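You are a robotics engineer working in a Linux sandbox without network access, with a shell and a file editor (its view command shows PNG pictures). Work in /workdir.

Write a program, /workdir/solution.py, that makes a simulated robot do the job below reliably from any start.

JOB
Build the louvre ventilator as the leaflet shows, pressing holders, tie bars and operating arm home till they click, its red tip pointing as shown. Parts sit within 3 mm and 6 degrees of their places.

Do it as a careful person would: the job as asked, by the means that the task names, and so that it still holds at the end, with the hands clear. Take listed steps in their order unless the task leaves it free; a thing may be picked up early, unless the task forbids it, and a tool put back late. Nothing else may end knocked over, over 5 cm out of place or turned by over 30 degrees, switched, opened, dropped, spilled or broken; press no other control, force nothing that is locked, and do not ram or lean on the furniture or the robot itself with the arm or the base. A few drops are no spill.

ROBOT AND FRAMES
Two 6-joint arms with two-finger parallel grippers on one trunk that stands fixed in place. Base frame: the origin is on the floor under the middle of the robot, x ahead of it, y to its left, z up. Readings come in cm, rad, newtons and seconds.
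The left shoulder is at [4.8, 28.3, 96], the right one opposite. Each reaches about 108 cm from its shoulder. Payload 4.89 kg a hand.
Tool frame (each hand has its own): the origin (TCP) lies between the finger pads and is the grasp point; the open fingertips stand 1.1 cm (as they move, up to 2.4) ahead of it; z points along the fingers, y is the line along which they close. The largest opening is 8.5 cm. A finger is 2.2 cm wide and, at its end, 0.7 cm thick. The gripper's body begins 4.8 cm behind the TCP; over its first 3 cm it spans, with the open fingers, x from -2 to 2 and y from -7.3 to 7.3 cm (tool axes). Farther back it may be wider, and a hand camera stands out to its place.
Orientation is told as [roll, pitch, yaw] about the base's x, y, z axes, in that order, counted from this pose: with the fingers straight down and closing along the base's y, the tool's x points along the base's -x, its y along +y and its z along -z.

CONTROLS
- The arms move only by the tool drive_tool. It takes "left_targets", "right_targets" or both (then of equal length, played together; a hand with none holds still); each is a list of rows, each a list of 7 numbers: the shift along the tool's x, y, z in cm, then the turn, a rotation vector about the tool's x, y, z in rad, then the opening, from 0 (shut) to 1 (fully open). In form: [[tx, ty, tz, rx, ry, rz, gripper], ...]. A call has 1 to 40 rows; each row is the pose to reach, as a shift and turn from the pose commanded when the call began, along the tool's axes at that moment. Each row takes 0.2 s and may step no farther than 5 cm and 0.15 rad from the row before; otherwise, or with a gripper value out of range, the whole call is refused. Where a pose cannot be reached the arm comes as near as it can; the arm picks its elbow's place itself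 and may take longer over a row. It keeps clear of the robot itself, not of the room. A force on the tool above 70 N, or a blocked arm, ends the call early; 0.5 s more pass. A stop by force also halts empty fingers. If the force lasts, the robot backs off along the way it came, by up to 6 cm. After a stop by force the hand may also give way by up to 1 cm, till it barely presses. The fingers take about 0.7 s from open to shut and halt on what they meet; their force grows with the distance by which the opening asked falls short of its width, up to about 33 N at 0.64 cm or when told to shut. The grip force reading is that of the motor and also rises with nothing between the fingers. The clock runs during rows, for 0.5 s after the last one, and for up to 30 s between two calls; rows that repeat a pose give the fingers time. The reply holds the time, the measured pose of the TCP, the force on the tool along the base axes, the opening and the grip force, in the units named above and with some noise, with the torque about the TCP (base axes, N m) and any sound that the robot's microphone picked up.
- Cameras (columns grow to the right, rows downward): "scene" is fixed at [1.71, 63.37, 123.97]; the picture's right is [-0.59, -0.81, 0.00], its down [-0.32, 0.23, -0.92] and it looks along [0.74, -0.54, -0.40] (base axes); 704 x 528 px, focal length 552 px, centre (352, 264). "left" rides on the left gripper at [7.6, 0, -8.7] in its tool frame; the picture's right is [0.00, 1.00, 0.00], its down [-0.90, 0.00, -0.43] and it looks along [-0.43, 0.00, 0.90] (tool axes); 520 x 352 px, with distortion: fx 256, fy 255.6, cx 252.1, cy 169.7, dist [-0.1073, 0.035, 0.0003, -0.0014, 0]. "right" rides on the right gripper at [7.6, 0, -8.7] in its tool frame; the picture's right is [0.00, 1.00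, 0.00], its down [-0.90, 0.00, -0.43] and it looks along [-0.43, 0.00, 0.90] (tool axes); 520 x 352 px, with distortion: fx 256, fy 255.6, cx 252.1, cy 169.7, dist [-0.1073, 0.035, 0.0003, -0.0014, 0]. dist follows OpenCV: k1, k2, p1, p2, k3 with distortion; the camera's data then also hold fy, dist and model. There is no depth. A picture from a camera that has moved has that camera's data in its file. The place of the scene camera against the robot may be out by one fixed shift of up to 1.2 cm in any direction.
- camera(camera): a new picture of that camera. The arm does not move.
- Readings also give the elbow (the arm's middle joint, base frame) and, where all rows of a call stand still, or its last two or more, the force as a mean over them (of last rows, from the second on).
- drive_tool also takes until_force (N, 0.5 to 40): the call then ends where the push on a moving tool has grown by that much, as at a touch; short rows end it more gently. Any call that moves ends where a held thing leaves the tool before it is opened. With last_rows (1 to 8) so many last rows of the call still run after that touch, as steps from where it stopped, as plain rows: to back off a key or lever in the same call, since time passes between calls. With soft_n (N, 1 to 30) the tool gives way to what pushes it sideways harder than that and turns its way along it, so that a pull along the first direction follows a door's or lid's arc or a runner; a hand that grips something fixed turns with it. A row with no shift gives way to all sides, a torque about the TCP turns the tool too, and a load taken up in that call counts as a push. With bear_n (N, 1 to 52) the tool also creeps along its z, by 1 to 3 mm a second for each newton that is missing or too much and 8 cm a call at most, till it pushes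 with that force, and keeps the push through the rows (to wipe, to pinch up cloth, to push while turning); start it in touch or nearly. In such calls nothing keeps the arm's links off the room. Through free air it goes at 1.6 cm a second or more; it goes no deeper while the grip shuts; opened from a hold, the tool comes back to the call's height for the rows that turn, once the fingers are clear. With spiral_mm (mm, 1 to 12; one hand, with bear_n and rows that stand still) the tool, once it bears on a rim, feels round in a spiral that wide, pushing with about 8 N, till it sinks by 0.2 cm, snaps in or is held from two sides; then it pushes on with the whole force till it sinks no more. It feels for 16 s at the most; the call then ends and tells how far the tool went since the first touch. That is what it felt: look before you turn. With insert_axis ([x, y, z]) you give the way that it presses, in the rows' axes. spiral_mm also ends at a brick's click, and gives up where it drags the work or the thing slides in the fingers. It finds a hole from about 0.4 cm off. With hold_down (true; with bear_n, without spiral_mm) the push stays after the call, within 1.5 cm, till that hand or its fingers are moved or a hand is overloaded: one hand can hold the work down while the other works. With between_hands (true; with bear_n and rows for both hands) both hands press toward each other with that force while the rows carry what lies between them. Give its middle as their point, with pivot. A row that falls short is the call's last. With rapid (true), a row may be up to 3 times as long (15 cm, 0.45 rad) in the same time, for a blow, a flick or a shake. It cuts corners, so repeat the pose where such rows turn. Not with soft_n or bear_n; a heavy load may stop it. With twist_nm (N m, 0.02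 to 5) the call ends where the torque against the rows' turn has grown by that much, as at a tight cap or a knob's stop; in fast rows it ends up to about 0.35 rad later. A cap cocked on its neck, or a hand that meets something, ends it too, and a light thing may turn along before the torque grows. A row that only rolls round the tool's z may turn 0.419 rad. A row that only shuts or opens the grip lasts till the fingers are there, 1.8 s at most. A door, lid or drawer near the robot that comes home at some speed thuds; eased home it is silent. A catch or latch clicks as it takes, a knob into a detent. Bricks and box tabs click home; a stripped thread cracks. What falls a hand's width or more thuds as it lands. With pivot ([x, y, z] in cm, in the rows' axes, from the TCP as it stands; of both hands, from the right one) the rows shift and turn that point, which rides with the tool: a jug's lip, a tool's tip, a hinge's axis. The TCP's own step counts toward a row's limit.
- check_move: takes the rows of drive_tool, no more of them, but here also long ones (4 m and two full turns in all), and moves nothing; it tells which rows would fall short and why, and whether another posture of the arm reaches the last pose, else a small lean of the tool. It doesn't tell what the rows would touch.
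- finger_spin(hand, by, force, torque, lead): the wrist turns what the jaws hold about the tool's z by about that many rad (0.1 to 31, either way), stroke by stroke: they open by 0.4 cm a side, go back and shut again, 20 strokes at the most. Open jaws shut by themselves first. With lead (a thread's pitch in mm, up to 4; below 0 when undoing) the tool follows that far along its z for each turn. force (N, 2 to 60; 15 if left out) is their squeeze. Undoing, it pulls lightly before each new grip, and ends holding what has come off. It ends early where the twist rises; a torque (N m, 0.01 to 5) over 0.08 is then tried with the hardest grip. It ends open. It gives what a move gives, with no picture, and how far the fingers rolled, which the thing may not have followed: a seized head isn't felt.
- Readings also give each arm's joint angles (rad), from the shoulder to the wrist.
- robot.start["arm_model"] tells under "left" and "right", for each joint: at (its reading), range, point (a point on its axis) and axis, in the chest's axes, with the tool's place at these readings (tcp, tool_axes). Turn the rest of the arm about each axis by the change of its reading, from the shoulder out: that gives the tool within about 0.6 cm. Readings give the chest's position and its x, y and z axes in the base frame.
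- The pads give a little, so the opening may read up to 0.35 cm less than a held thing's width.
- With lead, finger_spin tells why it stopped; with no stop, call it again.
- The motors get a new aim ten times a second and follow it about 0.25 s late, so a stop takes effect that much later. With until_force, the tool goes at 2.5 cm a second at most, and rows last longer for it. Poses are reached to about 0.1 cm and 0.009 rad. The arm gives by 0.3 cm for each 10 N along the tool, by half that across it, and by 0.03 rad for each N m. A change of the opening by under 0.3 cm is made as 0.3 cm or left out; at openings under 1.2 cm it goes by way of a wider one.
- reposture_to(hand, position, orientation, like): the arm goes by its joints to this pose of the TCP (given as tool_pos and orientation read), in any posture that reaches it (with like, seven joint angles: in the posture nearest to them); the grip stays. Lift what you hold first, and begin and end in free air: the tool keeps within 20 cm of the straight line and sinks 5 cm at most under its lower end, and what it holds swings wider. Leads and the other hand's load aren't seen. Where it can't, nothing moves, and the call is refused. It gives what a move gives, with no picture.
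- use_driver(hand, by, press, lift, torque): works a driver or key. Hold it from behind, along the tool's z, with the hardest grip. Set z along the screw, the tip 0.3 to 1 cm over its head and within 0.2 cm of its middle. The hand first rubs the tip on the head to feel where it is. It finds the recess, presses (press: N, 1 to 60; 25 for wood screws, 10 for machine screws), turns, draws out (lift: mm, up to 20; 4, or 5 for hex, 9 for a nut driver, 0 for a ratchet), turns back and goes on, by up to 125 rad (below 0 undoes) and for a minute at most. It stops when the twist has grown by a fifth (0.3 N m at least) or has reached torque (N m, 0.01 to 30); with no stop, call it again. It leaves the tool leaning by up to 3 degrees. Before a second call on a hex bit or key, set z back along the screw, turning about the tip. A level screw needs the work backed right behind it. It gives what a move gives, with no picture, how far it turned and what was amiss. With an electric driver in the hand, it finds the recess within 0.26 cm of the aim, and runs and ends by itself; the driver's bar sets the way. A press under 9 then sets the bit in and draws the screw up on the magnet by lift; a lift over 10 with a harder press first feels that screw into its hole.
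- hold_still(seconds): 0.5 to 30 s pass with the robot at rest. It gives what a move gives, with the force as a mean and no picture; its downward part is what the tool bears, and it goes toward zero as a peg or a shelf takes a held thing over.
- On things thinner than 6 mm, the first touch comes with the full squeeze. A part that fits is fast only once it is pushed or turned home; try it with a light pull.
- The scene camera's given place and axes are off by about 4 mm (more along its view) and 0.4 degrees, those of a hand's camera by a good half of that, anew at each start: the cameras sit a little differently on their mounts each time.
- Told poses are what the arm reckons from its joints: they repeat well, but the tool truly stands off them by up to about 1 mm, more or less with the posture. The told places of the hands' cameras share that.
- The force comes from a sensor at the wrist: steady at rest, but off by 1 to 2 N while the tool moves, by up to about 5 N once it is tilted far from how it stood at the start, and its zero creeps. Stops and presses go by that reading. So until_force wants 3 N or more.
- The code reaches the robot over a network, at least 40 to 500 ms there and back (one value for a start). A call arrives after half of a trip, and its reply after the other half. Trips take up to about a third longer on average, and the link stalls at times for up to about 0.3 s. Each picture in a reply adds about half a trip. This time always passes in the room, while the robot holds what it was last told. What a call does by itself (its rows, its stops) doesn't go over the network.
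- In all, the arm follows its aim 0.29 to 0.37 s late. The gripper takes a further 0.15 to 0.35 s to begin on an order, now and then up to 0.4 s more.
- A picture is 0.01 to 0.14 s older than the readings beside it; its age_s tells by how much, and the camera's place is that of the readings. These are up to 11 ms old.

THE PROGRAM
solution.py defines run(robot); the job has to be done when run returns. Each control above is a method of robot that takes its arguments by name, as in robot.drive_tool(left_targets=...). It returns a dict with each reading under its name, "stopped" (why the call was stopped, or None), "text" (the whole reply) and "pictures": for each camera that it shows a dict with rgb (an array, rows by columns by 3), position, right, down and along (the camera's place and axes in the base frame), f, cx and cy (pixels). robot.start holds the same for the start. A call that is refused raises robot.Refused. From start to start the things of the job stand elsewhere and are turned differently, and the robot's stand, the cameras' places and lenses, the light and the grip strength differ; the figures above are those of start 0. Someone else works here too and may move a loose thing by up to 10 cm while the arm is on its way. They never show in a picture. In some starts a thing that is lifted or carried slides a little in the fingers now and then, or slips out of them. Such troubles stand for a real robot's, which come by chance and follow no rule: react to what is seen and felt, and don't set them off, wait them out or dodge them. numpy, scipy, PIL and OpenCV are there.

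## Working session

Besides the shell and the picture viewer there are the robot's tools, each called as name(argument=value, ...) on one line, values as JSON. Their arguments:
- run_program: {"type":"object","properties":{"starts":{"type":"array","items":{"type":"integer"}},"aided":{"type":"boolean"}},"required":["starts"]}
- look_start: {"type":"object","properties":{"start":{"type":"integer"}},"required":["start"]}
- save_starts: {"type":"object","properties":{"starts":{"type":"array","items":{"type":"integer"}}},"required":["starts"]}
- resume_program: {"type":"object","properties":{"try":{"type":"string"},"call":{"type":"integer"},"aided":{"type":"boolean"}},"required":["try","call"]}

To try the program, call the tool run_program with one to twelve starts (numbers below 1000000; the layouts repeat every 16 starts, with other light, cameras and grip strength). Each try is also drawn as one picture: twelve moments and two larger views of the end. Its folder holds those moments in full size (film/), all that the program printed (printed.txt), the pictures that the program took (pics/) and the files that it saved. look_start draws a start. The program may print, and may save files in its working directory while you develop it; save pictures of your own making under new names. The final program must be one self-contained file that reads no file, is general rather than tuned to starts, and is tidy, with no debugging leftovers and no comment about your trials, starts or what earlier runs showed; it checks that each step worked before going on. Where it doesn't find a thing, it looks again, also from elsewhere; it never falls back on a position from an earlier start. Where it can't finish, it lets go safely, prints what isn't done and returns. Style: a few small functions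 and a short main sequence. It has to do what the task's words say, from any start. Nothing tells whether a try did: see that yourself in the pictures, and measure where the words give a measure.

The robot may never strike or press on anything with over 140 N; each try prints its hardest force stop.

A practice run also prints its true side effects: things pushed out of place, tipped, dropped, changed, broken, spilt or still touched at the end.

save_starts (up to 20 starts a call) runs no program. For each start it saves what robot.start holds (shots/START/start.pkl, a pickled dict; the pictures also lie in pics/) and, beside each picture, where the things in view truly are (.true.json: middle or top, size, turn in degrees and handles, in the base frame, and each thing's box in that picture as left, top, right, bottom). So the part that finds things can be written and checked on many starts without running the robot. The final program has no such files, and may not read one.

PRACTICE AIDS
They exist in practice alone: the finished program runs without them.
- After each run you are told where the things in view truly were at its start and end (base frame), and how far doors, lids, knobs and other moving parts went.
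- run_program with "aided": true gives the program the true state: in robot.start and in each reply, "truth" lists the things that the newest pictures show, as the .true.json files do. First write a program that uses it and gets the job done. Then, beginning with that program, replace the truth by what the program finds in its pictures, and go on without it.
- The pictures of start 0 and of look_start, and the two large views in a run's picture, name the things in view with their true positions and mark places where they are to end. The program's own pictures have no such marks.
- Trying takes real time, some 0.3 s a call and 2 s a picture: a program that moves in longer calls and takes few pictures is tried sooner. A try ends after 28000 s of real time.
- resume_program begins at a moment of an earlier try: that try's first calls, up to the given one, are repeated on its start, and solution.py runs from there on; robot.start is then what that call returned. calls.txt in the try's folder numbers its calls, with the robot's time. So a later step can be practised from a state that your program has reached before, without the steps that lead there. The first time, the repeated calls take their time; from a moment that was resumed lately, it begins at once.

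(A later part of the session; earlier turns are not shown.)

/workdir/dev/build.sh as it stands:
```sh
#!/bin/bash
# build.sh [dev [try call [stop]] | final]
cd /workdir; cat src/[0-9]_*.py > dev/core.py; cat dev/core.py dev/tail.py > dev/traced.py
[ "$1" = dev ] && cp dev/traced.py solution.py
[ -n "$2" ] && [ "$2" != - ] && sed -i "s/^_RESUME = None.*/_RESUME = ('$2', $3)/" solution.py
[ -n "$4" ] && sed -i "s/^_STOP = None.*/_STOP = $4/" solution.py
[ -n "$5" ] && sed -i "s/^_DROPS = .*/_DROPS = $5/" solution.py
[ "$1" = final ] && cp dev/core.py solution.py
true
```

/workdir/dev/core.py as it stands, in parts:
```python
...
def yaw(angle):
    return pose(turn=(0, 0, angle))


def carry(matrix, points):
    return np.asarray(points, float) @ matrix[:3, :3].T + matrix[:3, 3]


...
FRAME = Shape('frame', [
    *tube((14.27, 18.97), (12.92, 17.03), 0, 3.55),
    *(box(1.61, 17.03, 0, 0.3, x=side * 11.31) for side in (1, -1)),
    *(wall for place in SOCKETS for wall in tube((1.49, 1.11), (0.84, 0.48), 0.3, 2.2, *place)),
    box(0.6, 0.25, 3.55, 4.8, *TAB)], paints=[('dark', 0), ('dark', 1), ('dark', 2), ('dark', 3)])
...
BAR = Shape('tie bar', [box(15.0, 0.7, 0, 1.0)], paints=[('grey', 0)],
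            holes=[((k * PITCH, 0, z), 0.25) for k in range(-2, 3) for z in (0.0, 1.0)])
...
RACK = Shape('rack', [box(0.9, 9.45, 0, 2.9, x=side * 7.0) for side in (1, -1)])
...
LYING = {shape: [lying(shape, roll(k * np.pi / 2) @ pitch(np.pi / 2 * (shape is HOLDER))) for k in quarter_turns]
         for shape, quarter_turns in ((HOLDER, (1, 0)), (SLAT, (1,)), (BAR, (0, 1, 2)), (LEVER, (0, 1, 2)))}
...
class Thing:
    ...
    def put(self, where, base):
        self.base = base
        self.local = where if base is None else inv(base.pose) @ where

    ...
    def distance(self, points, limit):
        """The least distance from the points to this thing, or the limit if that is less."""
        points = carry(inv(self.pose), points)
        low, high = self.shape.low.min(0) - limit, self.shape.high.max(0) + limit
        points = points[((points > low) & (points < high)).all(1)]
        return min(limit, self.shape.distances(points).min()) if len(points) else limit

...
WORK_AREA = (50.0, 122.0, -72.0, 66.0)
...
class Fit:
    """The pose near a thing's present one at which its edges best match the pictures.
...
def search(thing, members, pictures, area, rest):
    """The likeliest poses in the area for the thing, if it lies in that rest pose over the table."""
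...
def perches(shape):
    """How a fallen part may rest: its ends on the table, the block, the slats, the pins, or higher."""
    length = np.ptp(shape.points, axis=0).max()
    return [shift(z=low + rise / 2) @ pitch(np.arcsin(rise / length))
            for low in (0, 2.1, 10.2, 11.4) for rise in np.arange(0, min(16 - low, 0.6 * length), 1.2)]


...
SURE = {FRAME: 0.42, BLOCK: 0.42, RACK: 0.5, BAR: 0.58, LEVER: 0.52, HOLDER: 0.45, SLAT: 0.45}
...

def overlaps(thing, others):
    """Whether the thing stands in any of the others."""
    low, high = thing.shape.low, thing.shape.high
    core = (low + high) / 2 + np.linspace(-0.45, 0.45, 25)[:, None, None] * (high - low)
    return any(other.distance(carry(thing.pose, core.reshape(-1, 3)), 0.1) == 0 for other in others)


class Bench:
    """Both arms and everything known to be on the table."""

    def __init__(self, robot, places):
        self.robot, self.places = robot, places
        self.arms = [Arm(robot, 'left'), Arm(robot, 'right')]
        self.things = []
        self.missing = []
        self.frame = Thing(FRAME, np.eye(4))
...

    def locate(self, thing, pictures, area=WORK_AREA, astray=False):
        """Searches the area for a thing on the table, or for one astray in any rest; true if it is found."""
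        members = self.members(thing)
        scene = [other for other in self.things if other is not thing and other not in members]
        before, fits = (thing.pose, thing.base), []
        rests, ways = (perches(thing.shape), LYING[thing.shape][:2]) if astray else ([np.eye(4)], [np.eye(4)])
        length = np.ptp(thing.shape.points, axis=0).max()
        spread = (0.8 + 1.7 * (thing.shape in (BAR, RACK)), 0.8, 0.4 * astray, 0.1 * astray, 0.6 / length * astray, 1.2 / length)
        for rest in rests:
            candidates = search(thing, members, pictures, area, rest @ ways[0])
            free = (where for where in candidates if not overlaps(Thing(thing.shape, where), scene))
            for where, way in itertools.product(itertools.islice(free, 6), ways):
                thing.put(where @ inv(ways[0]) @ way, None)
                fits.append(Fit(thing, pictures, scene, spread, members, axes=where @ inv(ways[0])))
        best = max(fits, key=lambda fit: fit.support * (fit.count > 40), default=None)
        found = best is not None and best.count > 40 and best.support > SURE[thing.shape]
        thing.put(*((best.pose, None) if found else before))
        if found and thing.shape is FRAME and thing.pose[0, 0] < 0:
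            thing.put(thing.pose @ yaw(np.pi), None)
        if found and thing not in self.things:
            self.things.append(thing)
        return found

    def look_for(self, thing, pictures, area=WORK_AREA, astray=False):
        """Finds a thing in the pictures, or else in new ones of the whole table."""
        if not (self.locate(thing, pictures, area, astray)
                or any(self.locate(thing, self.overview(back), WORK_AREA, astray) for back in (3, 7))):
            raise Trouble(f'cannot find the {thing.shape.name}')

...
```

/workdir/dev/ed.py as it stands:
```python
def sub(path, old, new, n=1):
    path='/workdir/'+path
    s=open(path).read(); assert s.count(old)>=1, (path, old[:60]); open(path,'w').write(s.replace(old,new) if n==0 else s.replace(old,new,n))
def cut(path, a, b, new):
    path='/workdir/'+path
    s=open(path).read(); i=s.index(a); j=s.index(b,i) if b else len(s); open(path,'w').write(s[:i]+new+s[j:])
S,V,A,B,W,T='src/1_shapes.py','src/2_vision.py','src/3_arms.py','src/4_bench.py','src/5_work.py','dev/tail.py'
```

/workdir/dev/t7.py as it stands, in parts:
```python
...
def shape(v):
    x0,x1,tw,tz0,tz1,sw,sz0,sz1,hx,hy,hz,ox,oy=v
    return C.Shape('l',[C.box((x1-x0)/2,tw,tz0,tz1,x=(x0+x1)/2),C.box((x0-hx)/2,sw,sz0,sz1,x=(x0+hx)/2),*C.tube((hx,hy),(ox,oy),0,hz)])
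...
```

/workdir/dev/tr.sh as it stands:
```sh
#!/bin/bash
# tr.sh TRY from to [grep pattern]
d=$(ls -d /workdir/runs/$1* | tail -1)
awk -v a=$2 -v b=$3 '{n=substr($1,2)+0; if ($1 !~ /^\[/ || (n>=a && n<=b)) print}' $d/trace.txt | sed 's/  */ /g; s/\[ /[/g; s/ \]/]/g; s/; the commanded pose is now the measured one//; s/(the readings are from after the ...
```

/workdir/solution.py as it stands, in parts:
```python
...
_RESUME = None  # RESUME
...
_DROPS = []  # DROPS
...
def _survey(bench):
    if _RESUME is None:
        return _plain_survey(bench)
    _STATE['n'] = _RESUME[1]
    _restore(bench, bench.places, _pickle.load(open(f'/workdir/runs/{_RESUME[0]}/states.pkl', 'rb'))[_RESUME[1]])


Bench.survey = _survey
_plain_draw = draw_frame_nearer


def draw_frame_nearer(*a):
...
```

View /workdir/runs/027_start33/film.png

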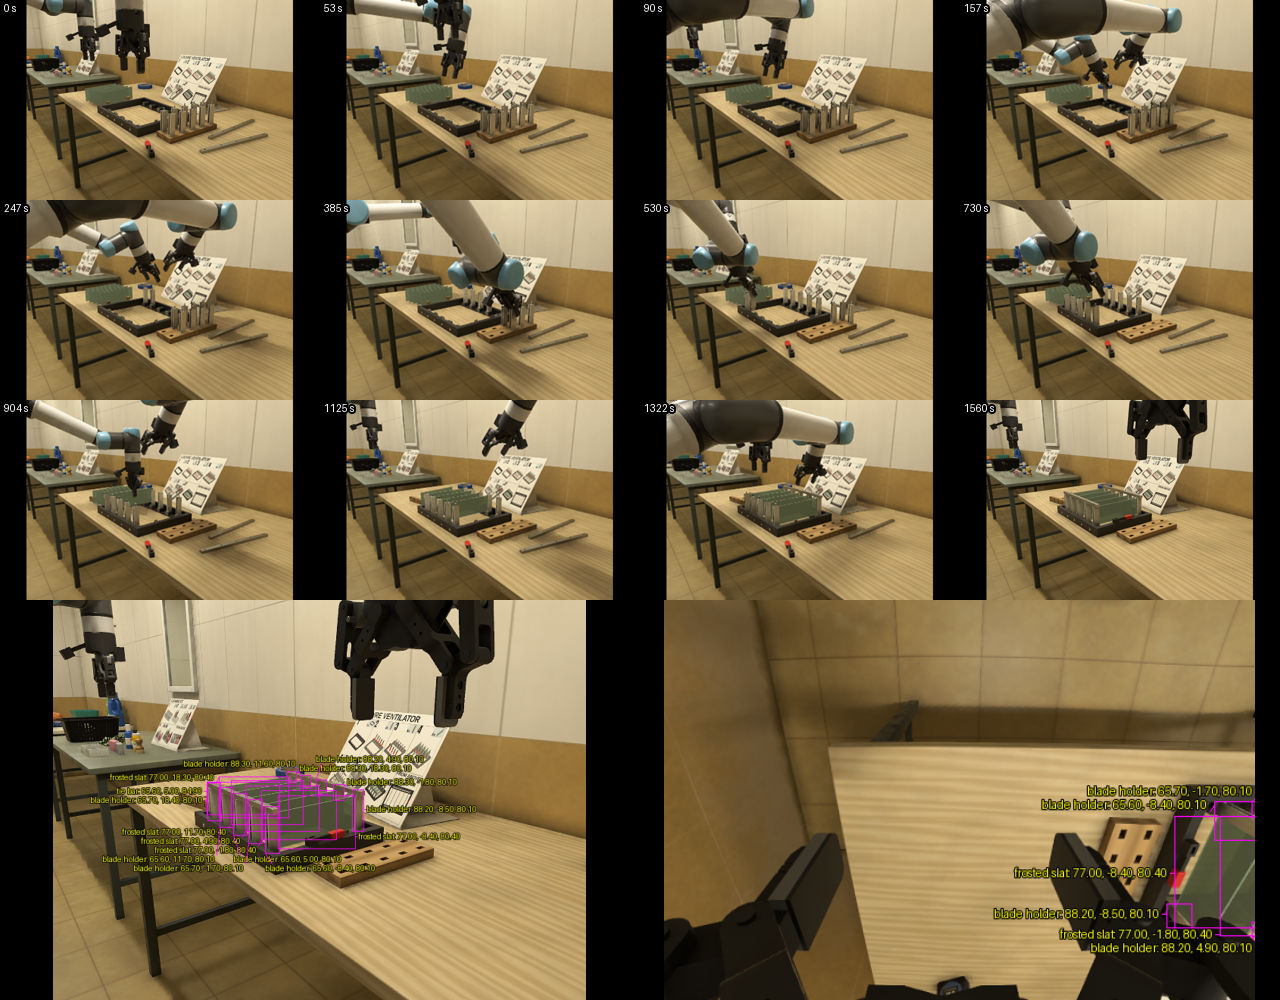

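```bash
cd /workdir && dev/build.sh dev 026_start20 564 && grep -n "^_RESUME\|^_STOP\|^_DROPS" solution.py; dev/tr.sh 026_start20 560 640 'FILLED|!!|nudge|locate|TEXT' 150
```

```text
1586:_RESUME = ('026_start20', 564)
1587:_STOP = None  # STOP
1588:_DROPS = []  # DROPS
[564] FILLED slat 5 [76.96 -18.29 76.59 -0. -0.08 -0.25] t 1056
[582] !! take Moved the tie bar is not between the fingers
[582] !! fill Moved the tie bar is not between the fingers
[589] locate tie bar True [88.01 -52.72 74. 0. 0. 170.62] 0.6s
[604] TEXT heard: thud
[604] !! drive Moved the tie bar has slipped out of the fingers
[604] !! fill Moved the tie bar has slipped out of the fingers
[610] locate tie bar True [80.96 -42.95 74. 0. 0. 10.] 0.6s
[630] nudge 0.3s
```

resume_program(try="026_start20", call=564, aided=true)

```text
start 20: the program ran to its end; ended at 1858 s after 337 calls; force stops 0; side effects: none; picture: runs/028_start20/film.png
truly, at the start (base frame, cm): frosted slat middle [89.3, 35.1, 78.6], turned -116.0 degrees; frosted slat middle [87.6, 31.5, 78.6], turned -116.0 degrees; frosted slat middle [85.9, 27.9, 78.6], turned -116.0 degrees; frosted slat middle [84.1, 24.3, 78.6], turned -116.0 degrees; frosted slat middle [82.4, 20.7, 78.6], turned -116.0 degrees; blade holder middle [70.2, -30.1, 80.0], turned -85.0 degrees; blade holder middle [70.6, -34.7, 80.0], turned -85.0 degrees; blade holder middle [75.1, -29.6, 80.0], turned -85.0 degrees; blade holder middle [75.6, -34.2, 80.0], turned -85.0 degrees; blade holder middle [80.1, -29.2, 80.0], turned -85.0 degrees; blade holder middle [80.5, -33.7, 80.0], turned -85.0 degrees; blade holder middle [85.1, -28.7, 80.0], turned -85.0 degrees; blade holder middle [85.5, -33.3, 80.0], turned -85.0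 degrees; blade holder middle [90.1, -28.2, 80.0], turned -85.0 degrees; blade holder middle [90.5, -32.8, 80.0], turned -85.0 degrees; tie bar middle [81.2, -51.2, 74.5], turned -10.0 degrees
truly, at the end (base frame, cm): frosted slat middle [76.9, -18.3, 80.4], turned -90.0 degrees; frosted slat middle [76.9, -11.7, 80.4], turned -90.0 degrees; frosted slat middle [77.0, -5.0, 80.4], turned 90.0 degrees; frosted slat middle [76.9, 1.7, 80.4], turned -90.0 degrees; frosted slat middle [77.0, 8.4, 80.4], turned -90.0 degrees; blade holder middle [88.2, 1.7, 80.1], turned -90.0 degrees; blade holder middle [88.2, 8.4, 80.1], turned -90.0 degrees; blade holder middle [88.2, -11.7, 80.1], turned -91.0 degrees; blade holder middle [88.3, -5.0, 80.1], turned -90.0 degrees; blade holder middle [65.8, 8.4, 80.1], turned -90.0 degrees; blade holder middle [88.3, -18.4, 80.1], turned -90.0 degrees; blade holder middle [65.7, -5.0, 80.1], turned -90.0 degrees; blade holder middle [65.7, 1.7, 80.1], turned -90.0 degrees; blade holder middle [65.6, -18.3, 80.1], turned -90.0 degrees; blade holder middle [65.7, -11.7, 80.1], turned -90.0 degrees; tie bar middle [65.7, -5.0, 84.9], turned 90.0 degrees
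Trouble: the tie bar is in the way of the fingers.
Trouble: the tie bar has slipped out of the fingers.
Trouble: the tie bar is not where it was.
calls 901 t 1858 real 735 cpu 187
```

```bash
cd /workdir && dev/tr.sh 028 560 9999 'FILLED|!!|nudge|locate|TEXT|choose|seated|pass_over|lay_aside|set_down' 170
```

```text
[572] choose ('right', array([81.2 , -51.23, 74. , 0. , 0. , 169.62]), 'hold', array([3.9 , 0. , 2.82, 0. , 24. , 180.]), 3.1) 0.2s
[577] !! take Moved the tie bar is in the way of the fingers
[577] !! fill Moved the tie bar is in the way of the fingers
[584] seen_seated False [81.3 -51.17 74. 0. 0. 169.66] 0.2s
[584] locate tie bar True [87.32 -42.98 74.02 -0.03 0.49 -0.56] 54.7s
[591] choose ('right', array([87.32, -42.98, 74.02, -0.03, 0.49, -0.56]), 'hold', array([-3.9 , 0. , 2.82, 0. , -24. , 0.]), 0.0) 0.2s
[600] TEXT heard: thud
[600] !! drive Moved the tie bar has slipped out of the fingers
[600] !! fill Moved the tie bar has slipped out of the fingers
[606] seen_seated False [81.71 -34.33 87.46 0.08 0.42 18.77] 0.2s
[606] locate tie bar True [80.73 -39.67 73.99 2.57 0.21 6.07] 57.1s
[613] choose ('left', array([88.37, 8.4 , 74.6 , -0.31, -0.28, -0.26]), 'hold', array([0. , 0. , 8.9, 0. , -28. , 0.]), 0.0) 0.0s
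[626] nudge 0.3s
[626] choose ('left', array([88.33, 1.72, 74.6 , -0.13, -0.39, -0.26]), 'hold', array([0. , 0. , 8.9, 0. , -28. , 0.]), 0.0) 0.0s
[636] nudge 0.3s
[643] choose ('right', array([80.73, -39.67, 73.99, 2.57, 0.21, 6.07]), 'hold', array([3.63, 0. , 2.76, 0. , 12. , 0.]), 3.1) 0.2s
[670] TEXT heard: snap
[676] is_seated True 0.0s
[676] FILLED far tie bar [88.3 -5.01 84.47 0.18 -0. 89.69] t 1357
[683] choose ('left', array([65.75, 8.46, 74.6 , -0.27, 0.95, -0.26]), 'hold', array([0. , 0. , 8.9, 0. , -28. , 0.]), 0.0) 0.0s
[694] nudge 0.4s
[701] choose ('right', array([65.63, -18.35, 74.6 , 0.94, 0.04, -0.26]), 'hold', array([0. , 0. , 8.9, 0. , -28. , 0.]), 0.0) 0.0s
[711] nudge 0.4s
[717] choose ('right', array([65.64, -18.32, 74.6 , 1.07, -0.21, -0.26]), 'hold', array([0. , 0. , 8.9, 0. , -28. , 0.]), 0.0) 0.0s
[728] nudge 0.4s
[734] choose ('right', array([87.28, -42.99, 74. , 0. , 0. , -0.67]), 'hold', array([-3.35, 0. , 2.59, 0. , 0. , 0.]), 0.0) 0.3s
[736] !! take Moved the tie bar is not where it was
[736] !! fill Moved the tie bar is not where it was
[742] seen_seated False [87.28 -42.99 74. 0. 0. -0.67] 0.1s
[742] locate tie bar True [87.86 -53.52 74.03 0.87 -0.24 169.73] 51.5s
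[749] choose ('left', array([65.78, 8.47, 74.6 , -0.26, 0.36, -0.26]), 'hold', array([0. , 0. , 8.9, 0. , -28. , 0.]), 0.0) 0.0s
[761] nudge 0.4s
[761] choose ('right', array([65.62, -18.33, 74.6 , 0.97, 0.04, -0.26]), 'hold', array([0. , 0. , 8.9, 0. , -28. , 0.]), 0.0) 0.0s
[771] nudge 0.4s
[778] choose ('right', array([65.66, -18.33, 74.6 , 0.78, -0.1 , -0.26]), 'hold', array([0. , 0. , 8.9, 0. , -28. , 0.]), 0.0) 0.0s
[788] nudge 0.4s
[794] choose ('left', array([65.78, 8.45, 74.6 , -0.31, 0.3 , -0.26]), 'hold', array([0. , 0. , 8.9, 0. , -28. , 0.]), 0.0) 0.0s
[809] nudge 0.4s
[809] choose ('right', array([65.65, -18.36, 74.6 , 0.83, -0.12, -0.26]), 'hold', array([0. , 0. , 8.9, 0. , -28. , 0.]), 0.0) 0.0s
[822] nudge 0.4s
[829] choose ('right', array([87.86, -53.52, 74.03, 0.87, -0.24, 169.73]), 'hold', array([3.35, 0. , 2.59, 0. , 0. , 180.]), 3.1) 0.3s
[854] TEXT heard: snap
[860] is_seated True 0.0s
[860] FILLED near tie bar [65.69 -4.94 84.47 0.04 -0. 89.78] t 1774
[860] choose ('right', array([62.93, -27.29, 74. , 0. , 0. , -109.83]), 'hold', array([0.28, 0. , 3.32, 0. , 12. , 0.]), 0.0) 0.0s
[893] TEXT heard: snap
[898] is_seated True 0.0s
[898] FILLED operating arm [71.98 -22.96 77.73 -0. -0.46 -0.2] t 1847
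```

View /workdir/runs/028_start20/film.png

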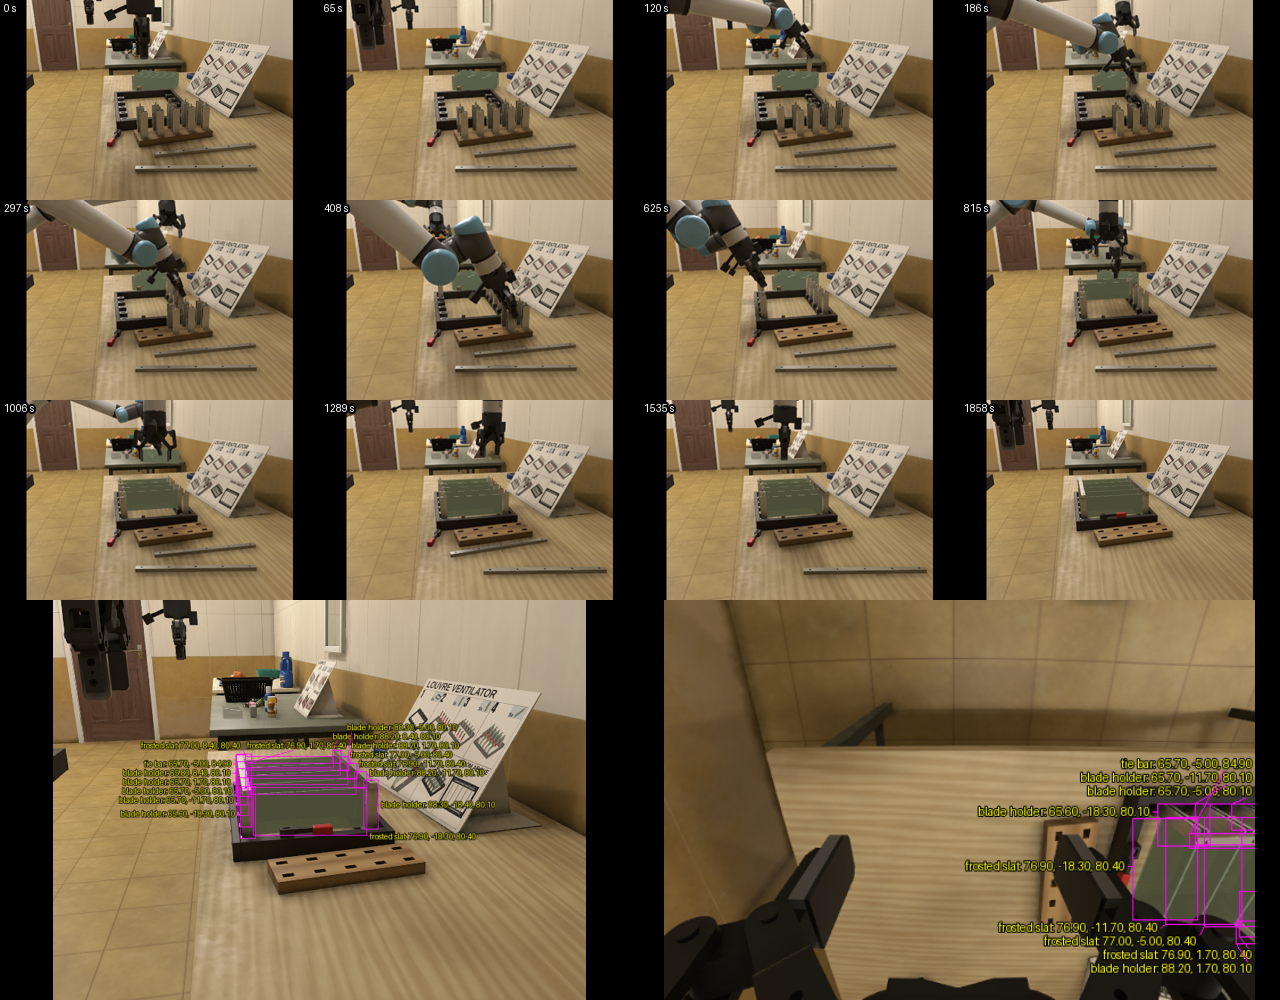

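```bash
cd /workdir/dev && python - <<'EOF'
from ed import *
cut(B,'    def locate(self','    def look_for','''    def locate(self, thing, pictures, area=WORK_AREA, astray=False):
        """Searches the area for a thing on the table, or for one astray in any rest; true if it is found."""
        members = self.members(thing)
        scene = [other for other in self.things if other is not thing and other not in members]
        rests, ways = (perches(thing.shape), LYING[thing.shape][:2]) if astray else ([np.eye(4)], [np.eye(4)])
        length = np.ptp(thing.shape.points, axis=0).max()
        spread = (2.5 if thing.shape in (BAR, RACK) else 0.8, 0.8, 0.4 * astray,
                  0.1 * astray, 0.6 / length * astray, 1.2 / length)
        best, support, base = thing.pose, SURE[thing.shape], thing.base
        for rest in rests:
            candidates = search(thing, members, pictures, area, rest @ ways[0])
            free = (where for where in candidates if not overlaps(thing.shape, where, scene))
            for where, way in itertools.product(itertools.islice(free, 6), ways):
                thing.put(where @ inv(ways[0]) @ way, None)
                fit = Fit(thing, pictures, scene, spread, members, axes=where @ inv(ways[0]))
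                if fit.count > 40 and fit.support > support and not overlaps(thing.shape, fit.pose, scene):
                    best, support, base = fit.pose, fit.support, None
            if support > SURE[thing.shape] + 0.18:
                break
        thing.put(best @ yaw(np.pi * (thing.shape is FRAME and best[0, 0] < 0)), base)
        found = support > SURE[thing.shape]
        if found and thing not in self.things:
            self.things.append(thing)
        return found

''')
cut(B,'def overlaps(','class Bench','''def overlaps(shape, where, things):
    """Whether a shape at that pose would stand in any of the things."""
    core = (shape.low + shape.high) / 2 + np.linspace(-0.3, 0.3, 25)[:, None, None] * (shape.high - shape.low)
    return any(thing.distance(carry(where, core.reshape(-1, 3)), 0.1) == 0 for thing in things)


''')
sub(T,"""/states.pkl', 'rb'))[_RESUME[1]])
""","""/states.pkl', 'rb'))[_RESUME[1]])
    while _DROPS and _DROPS[0][1] == 'flip':
        name = _DROPS.pop(0)[0]
        for t in bench.things:
            if t.shape.name == name and t.base is None:
                t.put(t.pose @ inv(LYING[t.shape][0]) @ LYING[t.shape][2], None)
""")
EOF
./build.sh dev 027_start33 546 21 "[('tie bar','flip',0)]"; grep -n "^_RESUME\|^_STOP\|^_DROPS" ../solution.py; python -c "
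import core"; grep -n "overlaps" core.py
```

```text
1587:_RESUME = ('027_start33', 546)
1588:_STOP = 21
1589:_DROPS = [('tie bar','flip',0)]
719:def overlaps(shape, where, things):
829:            free = (where for where in candidates if not overlaps(thing.shape, where, scene))
833:                if fit.count > 40 and fit.support > support and not overlaps(thing.shape, fit.pose, scene):
```

resume_program(try="027_start33", call=546, aided=true)

```text
start 33: the program ran to its end; ended at 2388 s after 479 calls; force stops 0; side effects: none; picture: runs/029_start33/film.png
truly, at the start (base frame, cm): frosted slat middle [75.6, 48.1, 78.6], turned -80.0 degrees; frosted slat middle [76.3, 44.2, 78.6], turned -80.0 degrees; frosted slat middle [77.1, 40.2, 78.6], turned -80.0 degrees; frosted slat middle [77.8, 36.3, 78.6], turned -80.0 degrees; frosted slat middle [78.5, 32.4, 78.6], turned -80.0 degrees; blade holder middle [70.9, -19.2, 80.0], turned -93.0 degrees; blade holder middle [70.7, -23.8, 80.0], turned -93.0 degrees; blade holder middle [75.9, -19.4, 80.0], turned -93.0 degrees; blade holder middle [75.7, -24.0, 80.0], turned -93.0 degrees; blade holder middle [80.9, -19.7, 80.0], turned -93.0 degrees; blade holder middle [80.7, -24.3, 80.0], turned -93.0 degrees; blade holder middle [85.9, -19.9, 80.0], turned -93.0 degrees; blade holder middle [85.7, -24.5, 80.0], turned -93.0 degrees; blade holder middle [90.9, -20.2, 80.0], turned -93.0 degrees; blade holder middle [90.7, -24.8, 80.0], turned -93.0 degrees; tie bar middle [97.5, -31.3, 74.5], turned 0.0 degrees
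truly, at the end (base frame, cm): frosted slat middle [77.0, 18.3, 80.4], turned -90.0 degrees; frosted slat middle [77.0, 11.7, 80.4], turned -90.0 degrees; frosted slat middle [77.0, 4.9, 80.4], turned -90.0 degrees; frosted slat middle [77.0, -1.8, 80.4], turned -90.0 degrees; frosted slat middle [76.9, -8.4, 80.4], turned -90.0 degrees; blade holder middle [88.3, 18.3, 80.1], turned -90.0 degrees; blade holder middle [88.3, 11.6, 80.1], turned -90.0 degrees; blade holder middle [88.3, -1.8, 80.1], turned -90.0 degrees; blade holder middle [88.2, 4.9, 80.1], turned -90.0 degrees; blade holder middle [65.7, 18.4, 80.1], turned -89.0 degrees; blade holder middle [88.2, -8.5, 80.1], turned -90.0 degrees; blade holder middle [65.7, 5.0, 80.1], turned -90.0 degrees; blade holder middle [65.7, 11.7, 80.1], turned -90.0 degrees; blade holder middle [65.6, -8.4, 80.1], turned -90.0 degrees; blade holder middle [65.6, -1.7, 80.1], turned -90.0 degrees; tie bar middle [65.7, 5.0, 84.9], turned -90.0 degrees
Trouble: the far tie bar goes in without a click; it may be upside down.
Trouble: the near tie bar goes in without a click; it may be upside down.
calls 1025 t 2388 real 1290 cpu 23
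```

```bash
cd /workdir && dev/tr.sh 029 540 9999 'FILLED|!!|nudge|locate|TEXT|choose|seated|pass_over|lay_aside|set_down|press_home' 230
```

```text
[552] choose ('left', array([86.87, -39.53, 75. , -175.82, 38.59, 167.62]), 'hold', array([4.14, 0. , 2.77, 0. , 36. , 0.]), 0.0, 'right', array([75.76, -37.09, 76.72, -8.57, -39.07, -12.38])) 0.8s
[574] pass_over 0.2s
[664] press_home 0.3s
[667] is_seated True 0.0s
[667] choose ('left', array([88.18, 4.89, 84.37, -0.12, 0. , 89.86]), 'hold', array([3.9 , 0. , 2.82, 0. , 24. , 180.]), 0.0) 0.2s
[688] set_down 0.2s
[688] lay_aside 0.7s
[688] !! fill Trouble the far tie bar goes in without a click; it may be upside down
[695] choose ('left', array([80.84, -22.08, 77.1 , -179.77, 9.02, 177.13]), 'hold', array([3.9 , 0. , 2.82, 0. , 24. , 0.]), 0.0, 'right', array([69.25, -21.5 , 78.55, -2.76, -54.93, -2.87])) 0.4s
[717] pass_over 0.3s
[736] TEXT heard: snap
[742] is_seated True 0.0s
[742] FILLED far tie bar [88.25 4.89 84.42 -0.24 0. 89.92] t 1692
[749] choose ('left', array([65.63, 18.3 , 74.6 , -0.36, 0.42, -0.09]), 'hold', array([0. , 0. , 8.9, 0. , -28. , 0.]), 0.0) 0.0s
[759] nudge 0.4s
[759] choose ('right', array([65.64, -1.82, 74.6 , 0.01, 1.08, -0.09]), 'hold', array([0. , 0. , 8.9, 0. , -28. , 0.]), 0.0) 0.0s
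[769] nudge 0.5s
[776] choose ('left', array([65.61, 4.88, 74.6 , -0.24, -1.41, -0.08]), 'hold', array([0. , 0. , 8.9, 0. , -28. , 0.]), 0.0) 0.0s
[786] nudge 0.5s
[792] choose ('left', array([97.44, -31.39, 75. , 180. , 0.21, 0.07]), 'hold', array([-4.14, 0. , 2.77, -0. , -36. , 180.]), 3.1, 'right', array([86.07, -31.4 , 76.72, 0.05, -40. , 0.07])) 1.0s
[812] pass_over 0.2s
[899] press_home 0.3s
[902] is_seated True 0.0s
[902] choose ('right', array([65.54, 4.95, 84.49, -0.11, 0. , 89.81]), 'hold', array([-3.35, 0. , 2.59, 0. , 0. , 0.]), 3.1) 0.2s
[921] set_down 0.2s
[921] lay_aside 0.7s
[921] !! fill Trouble the near tie bar goes in without a click; it may be upside down
[928] choose ('left', array([65.63, 4.89, 74.6 , -0.23, -1.4 , -0.08]), 'hold', array([0. , 0. , 8.9, 0. , -28. , 0.]), 0.0) 0.0s
[938] nudge 0.5s
[944] choose ('left', array([80.8 , -22.07, 77.1 , 179.77, -9.03, -2.87]), 'hold', array([-3.63, 0. , 2.76, 0. , -12. , 0.]), 0.0, 'right', array([69.21, -21.49, 78.55, -2.76, -54.93, -2.87])) 1.0s
[964] pass_over 0.4s
[979] TEXT heard: snap
[985] is_seated True 0.0s
[985] FILLED near tie bar [65.64 4.91 84.45 -0.15 0. 89.74] t 2288
[985] choose ('right', array([58.87, -28.04, 74. , 0. , 0. , 66.45]), 'hold', array([0. , 0. , 3.15, 0. , 0. , 0.]), 0.0) 0.0s
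[1017] TEXT heard: snap
[1019] press_home 0.0s
[1022] is_seated True 0.0s
[1022] FILLED operating arm [71.89 -13.13 77.68 -0. -0.56 -0.36] t 2375
```

View /workdir/runs/029_start33/film.png

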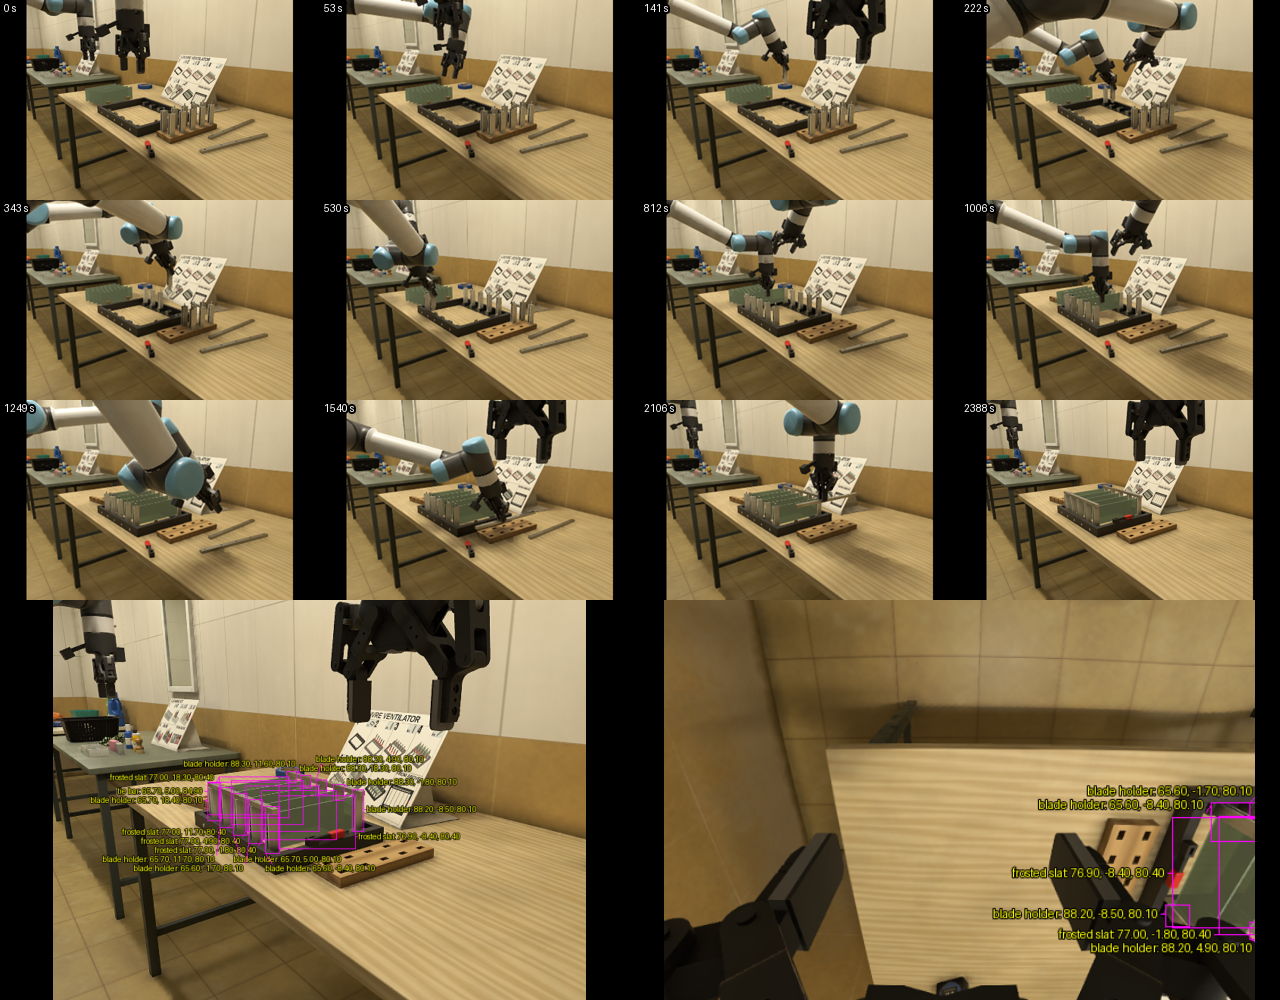

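```bash
cd /workdir && dev/build.sh dev 027_start33 546 18 "[('tie bar',0.35,0),('tie bar',0.7,0),('operating arm',0.0,0),('operating arm',0.6,0)]"; grep -n "^_RESUME\|^_STOP\|^_DROPS" solution.py
```

```text
1587:_RESUME = ('027_start33', 546)
1588:_STOP = 18
1589:_DROPS = [('tie bar',0.35,0),('tie bar',0.7,0),('operating arm',0.0,0),('operating arm',0.6,0)]
```

resume_program(try="027_start33", call=546, aided=true)

```text
start 33: the program ran to its end; ended at 2210 s after 355 calls; force stops 0; side effects: vent lever on the floor; picture: runs/030_start33/film.png
truly, at the start (base frame, cm): frosted slat middle [75.6, 48.1, 78.6], turned -80.0 degrees; frosted slat middle [76.3, 44.2, 78.6], turned -80.0 degrees; frosted slat middle [77.1, 40.2, 78.6], turned -80.0 degrees; frosted slat middle [77.8, 36.3, 78.6], turned -80.0 degrees; frosted slat middle [78.5, 32.4, 78.6], turned -80.0 degrees; blade holder middle [70.9, -19.2, 80.0], turned -93.0 degrees; blade holder middle [70.7, -23.8, 80.0], turned -93.0 degrees; blade holder middle [75.9, -19.4, 80.0], turned -93.0 degrees; blade holder middle [75.7, -24.0, 80.0], turned -93.0 degrees; blade holder middle [80.9, -19.7, 80.0], turned -93.0 degrees; blade holder middle [80.7, -24.3, 80.0], turned -93.0 degrees; blade holder middle [85.9, -19.9, 80.0], turned -93.0 degrees; blade holder middle [85.7, -24.5, 80.0], turned -93.0 degrees; blade holder middle [90.9, -20.2, 80.0], turned -93.0 degrees; blade holder middle [90.7, -24.8, 80.0], turned -93.0 degrees; tie bar middle [97.5, -31.3, 74.5], turned 0.0 degrees
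truly, at the end (base frame, cm): frosted slat middle [77.1, 18.3, 80.4], turned -90.0 degrees; frosted slat middle [77.1, 11.7, 80.4], turned -90.0 degrees; frosted slat middle [77.1, 4.9, 80.4], turned -90.0 degrees; frosted slat middle [77.1, -1.8, 80.4], turned -90.0 degrees; frosted slat middle [77.0, -8.5, 80.4], turned -90.0 degrees; blade holder middle [88.4, 18.3, 80.1], turned -90.0 degrees; blade holder middle [88.4, 11.6, 80.1], turned -90.0 degrees; blade holder middle [88.4, -1.8, 80.1], turned -90.0 degrees; blade holder middle [88.3, 4.9, 80.1], turned -90.0 degrees; blade holder middle [65.8, 18.3, 80.1], turned -90.0 degrees; blade holder middle [88.3, -8.5, 80.1], turned -90.0 degrees; blade holder middle [65.8, 4.9, 80.1], turned -90.0 degrees; blade holder middle [65.8, 11.6, 80.1], turned -90.0 degrees; blade holder middle [65.8, -8.5, 80.1], turned -90.0 degrees; blade holder middle [65.8, -1.8, 80.1], turned -91.0 degrees; tie bar middle [65.8, 4.9, 84.9], turned 90.0 degrees
Trouble: the tie bar was dropped on purpose.
Trouble: the tie bar was dropped on purpose.
Trouble: the far tie bar goes in without a click; it may be upside down.
Trouble: the operating arm was dropped on purpose.
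Trouble: no way to bring a part to the place of the operating arm.
Trouble: no way to bring a part to the place of the operating arm.
Trouble: no way to bring a part to the place of the operating arm.
Trouble: no way to bring a part to the place of the operating arm.
Trouble: no way to bring a part to the place of the operating arm.
Trouble: no way to bring a part to the place of the operating arm.
Stopped: it does not work. Not done: operating arm
calls 901 t 2210 real 962 cpu 182
```

```bash
cd /workdir && dev/tr.sh 030 540 9999 'FILLED|!!|nudge|locate|TEXT|choose|seated|pass_over|lay_aside|set_down|press_home|DROP' 200 | uniq | head -70
```

```text
[552] choose ('right', array([86.87, -39.53, 74. , 0. , 0. , 167.62]), 'hold', array([3.9 , 0. , 2.82, 0. , 24. , 180.]), 3.1) 0.2s
[562] DROP [81.29 -24.96 87.58 -0.19 0.06 -160.36]
[563] TEXT heard: thud
[563] !! fill Moved the tie bar was dropped on purpose
[569] seen_seated False [81.29 -24.96 87.58 -0.19 0.06 -160.36] 0.2s
[569] locate tie bar True [80.44 -23.85 76.86 83.24 29.73 19.52] 52.4s
[576] choose ('left', array([80.44, -23.85, 76.86, 83.24, 29.73, 19.52]), 'hold', array([3.9 , 0. , 2.82, 0. , 24. , 180.]), 0.0, 'right', array([70.7 , -27.78, 78.81, -1.61, -0.29, 19.52])) 0.7s
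[596] pass_over 0.1s
[597] DROP [78.07 3.58 92.36 -0.18 15.01 113.2]
[598] !! fill Moved the tie bar was dropped on purpose
[605] seen_seated False [78.07 3.58 92.36 -0.18 15.01 113.2] 0.3s
[605] locate tie bar True [77.94 3.49 84.26 -0.21 0.31 112.57] 38.1s
[605] choose ('right', array([77.94, 3.49, 84.26, -0.21, 0.31, 112.57]), 'hold', array([-3.35, 0. , 2.59, 0. , 0. , 0.]), 3.1) 0.2s
[623] set_down 0.2s
[623] lay_aside 0.5s
[629] choose ('right', array([80.78, -22.08, 76.1 , 0. , 0. , -2.84]), 'hold', array([-3.9 , 0. , 2.82, 0. , -24. , 0.]), 0.0) 0.2s
[692] press_home 0.1s
[695] is_seated True 0.0s
[695] choose ('left', array([88.17, 4.92, 84.37, -0.19, 0. , 89.83]), 'hold', array([3.9 , 0. , 2.82, 0. , 24. , 180.]), 0.0) 0.2s
[714] set_down 0.2s
[714] lay_aside 0.6s
[714] !! fill Trouble the far tie bar goes in without a click; it may be upside down
[720] choose ('left', array([80.81, -22.08, 77.1 , -179.76, 9.31, 177.04]), 'hold', array([3.9 , 0. , 2.82, 0. , 24. , 0.]), 0.0, 'right', array([69.22, -21.48, 78.55, -2.84, -54.93, -2.96])) 0.4s
[740] pass_over 0.3s
[760] TEXT heard: snap
[766] is_seated True 0.0s
[766] FILLED far tie bar [88.22 4.91 84.42 -0.04 0. 89.89] t 1834
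[773] choose ('right', array([65.57, -1.79, 74.6 , 0.04, 1.18, -0.09]), 'hold', array([0. , 0. , 8.9, 0. , -28. , 0.]), 0.0) 0.0s
[784] nudge 0.5s
[791] choose ('left', array([65.64, 18.28, 74.6 , -0.43, 0.36, -0.09]), 'hold', array([0. , 0. , 8.9, 0. , -28. , 0.]), 0.0) 0.0s
[801] nudge 0.4s
[807] choose ('left', array([65.62, 4.91, 74.6 , -0.17, -1.44, -0.08]), 'hold', array([0. , 0. , 8.9, 0. , -28. , 0.]), 0.0) 0.0s
[821] nudge 0.5s
[827] choose ('right', array([97.44, -31.39, 74. , 0. , 0. , 0.07]), 'hold', array([-3.63, 0. , 2.76, 0. , -12. , 0.]), 0.0) 0.3s
[860] TEXT heard: snap
[866] is_seated True 0.0s
[866] FILLED near tie bar [65.74 4.86 84.45 -0.23 -0. 90.26] t 2076
[866] choose ('right', array([58.87, -28.04, 74. , 0. , 0. , 66.45]), 'hold', array([0. , 0. , 3.15, 0. , 0. , 0.]), 0.0) 0.0s
[875] DROP [58.95 -27.94 86.98 0.26 0.01 65.78]
[876] TEXT heard: thud, thud, thud
[876] !! fill Moved the operating arm was dropped on purpose
[883] seen_seated False [58.95 -27.94 86.98 0.26 0.01 65.78] 1.5s
[883] locate operating arm False [58.95 -27.94 86.98 0.26 0.01 65.78] 18.4s
[899] locate operating arm True [103.08 10.83 89.22 91.44 3.9 -8.97] 45.9s
[899] choose None 0.1s
[899] choose ('right', array([83.46, -22.33, 76.1 , 0. , 0. , 176.78]), 'hold', array([0. , 0. , 3.15, 0. , 0. , 180.]), 0.0) 0.0s
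[899] choose None 0.0s
[899] choose ('right', array([82.78, -20.38, 76.1 , 0. , 0. , -138.22]), 'hold', array([0. , 0. , 3.15, 0. , 0. , 0.]), 0.0) 0.0s
[899] choose None 0.0s
[899] choose ('right', array([80.92, -19.48, 76.1 , 0. , 0. , -93.22]), 'hold', array([0. , 0. , 3.15, 0. , 0. , 0.]), 0.0) 0.0s
[899] choose None 0.0s
[899] choose ('right', array([78.97, -20.16, 76.1 , 0. , 0. , -48.22]), 'hold', array([0. , 0. , 3.15, 0. , 0. , 0.]), 0.0) 0.0s
[899] choose None 0.0s
[899] choose ('right', array([78.07, -22.03, 76.1 , 0. , 0. , -3.22]), 'hold', array([0. , 0. , 3.15, 0. , 0. , 0.]), 0.0) 0.0s
[899] choose None 0.0s
[899] choose ('right', array([78.76, -23.98, 76.1 , 0. , 0. , 41.78]), 'hold', array([0. , 0. , 3.15, 0. , 0. , 0.]), 0.0) 0.0s
[899] choose None 0.0s
[899] choose ('right', array([80.62, -24.87, 76.1 , 0. , 0. , 86.78]), 'hold', array([0. , 0. , 3.15, 0. , 0. , 0.]), 0.0) 0.0s
[899] choose None 0.0s
[899] choose ('right', array([82.57, -24.19, 76.1 , 0. , 0. , 131.78]), 'hold', array([0. , 0. , 3.15, 0. , 0. , 0.]), 0.0) 0.0s
[899] choose None 0.0s
[899] choose ('right', array([89.45, -22.67, 76.1 , 0. , 0. , 176.78]), 'hold', array([0. , 0. , 3.15, 0. , 0. , 180.]), 0.0) 0.0s
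[899] choose None 0.0s
[899] choose ('right', array([88.77, -20.71, 76.1 , 0. , 0. , -138.22]), 'hold', array([0. , 0. , 3.15, 0. , 0. , 0.]), 0.0) 0.0s
[899] choose None 0.0s
[899] choose ('right', array([86.91, -19.82, 76.1 , 0. , 0. , -93.22]), 'hold', array([0. , 0. , 3.15, 0. , 0. , 0.]), 0.0) 0.0s
[899] choose None 0.0s
[899] choose ('right', array([84.96, -20.5 , 76.1 , 0. , 0. , -48.22]), 'hold', array([0. , 0. , 3.15, 0. , 0. , 0.]), 0.0) 0.0s
[899] choose None 0.0s
[899] choose ('right', array([84.06, -22.36, 76.1 , 0. , 0. , -3.22]), 'hold', array([0. , 0. , 3.15, 0. , 0. , 0.]), 0.0) 0.0s
```

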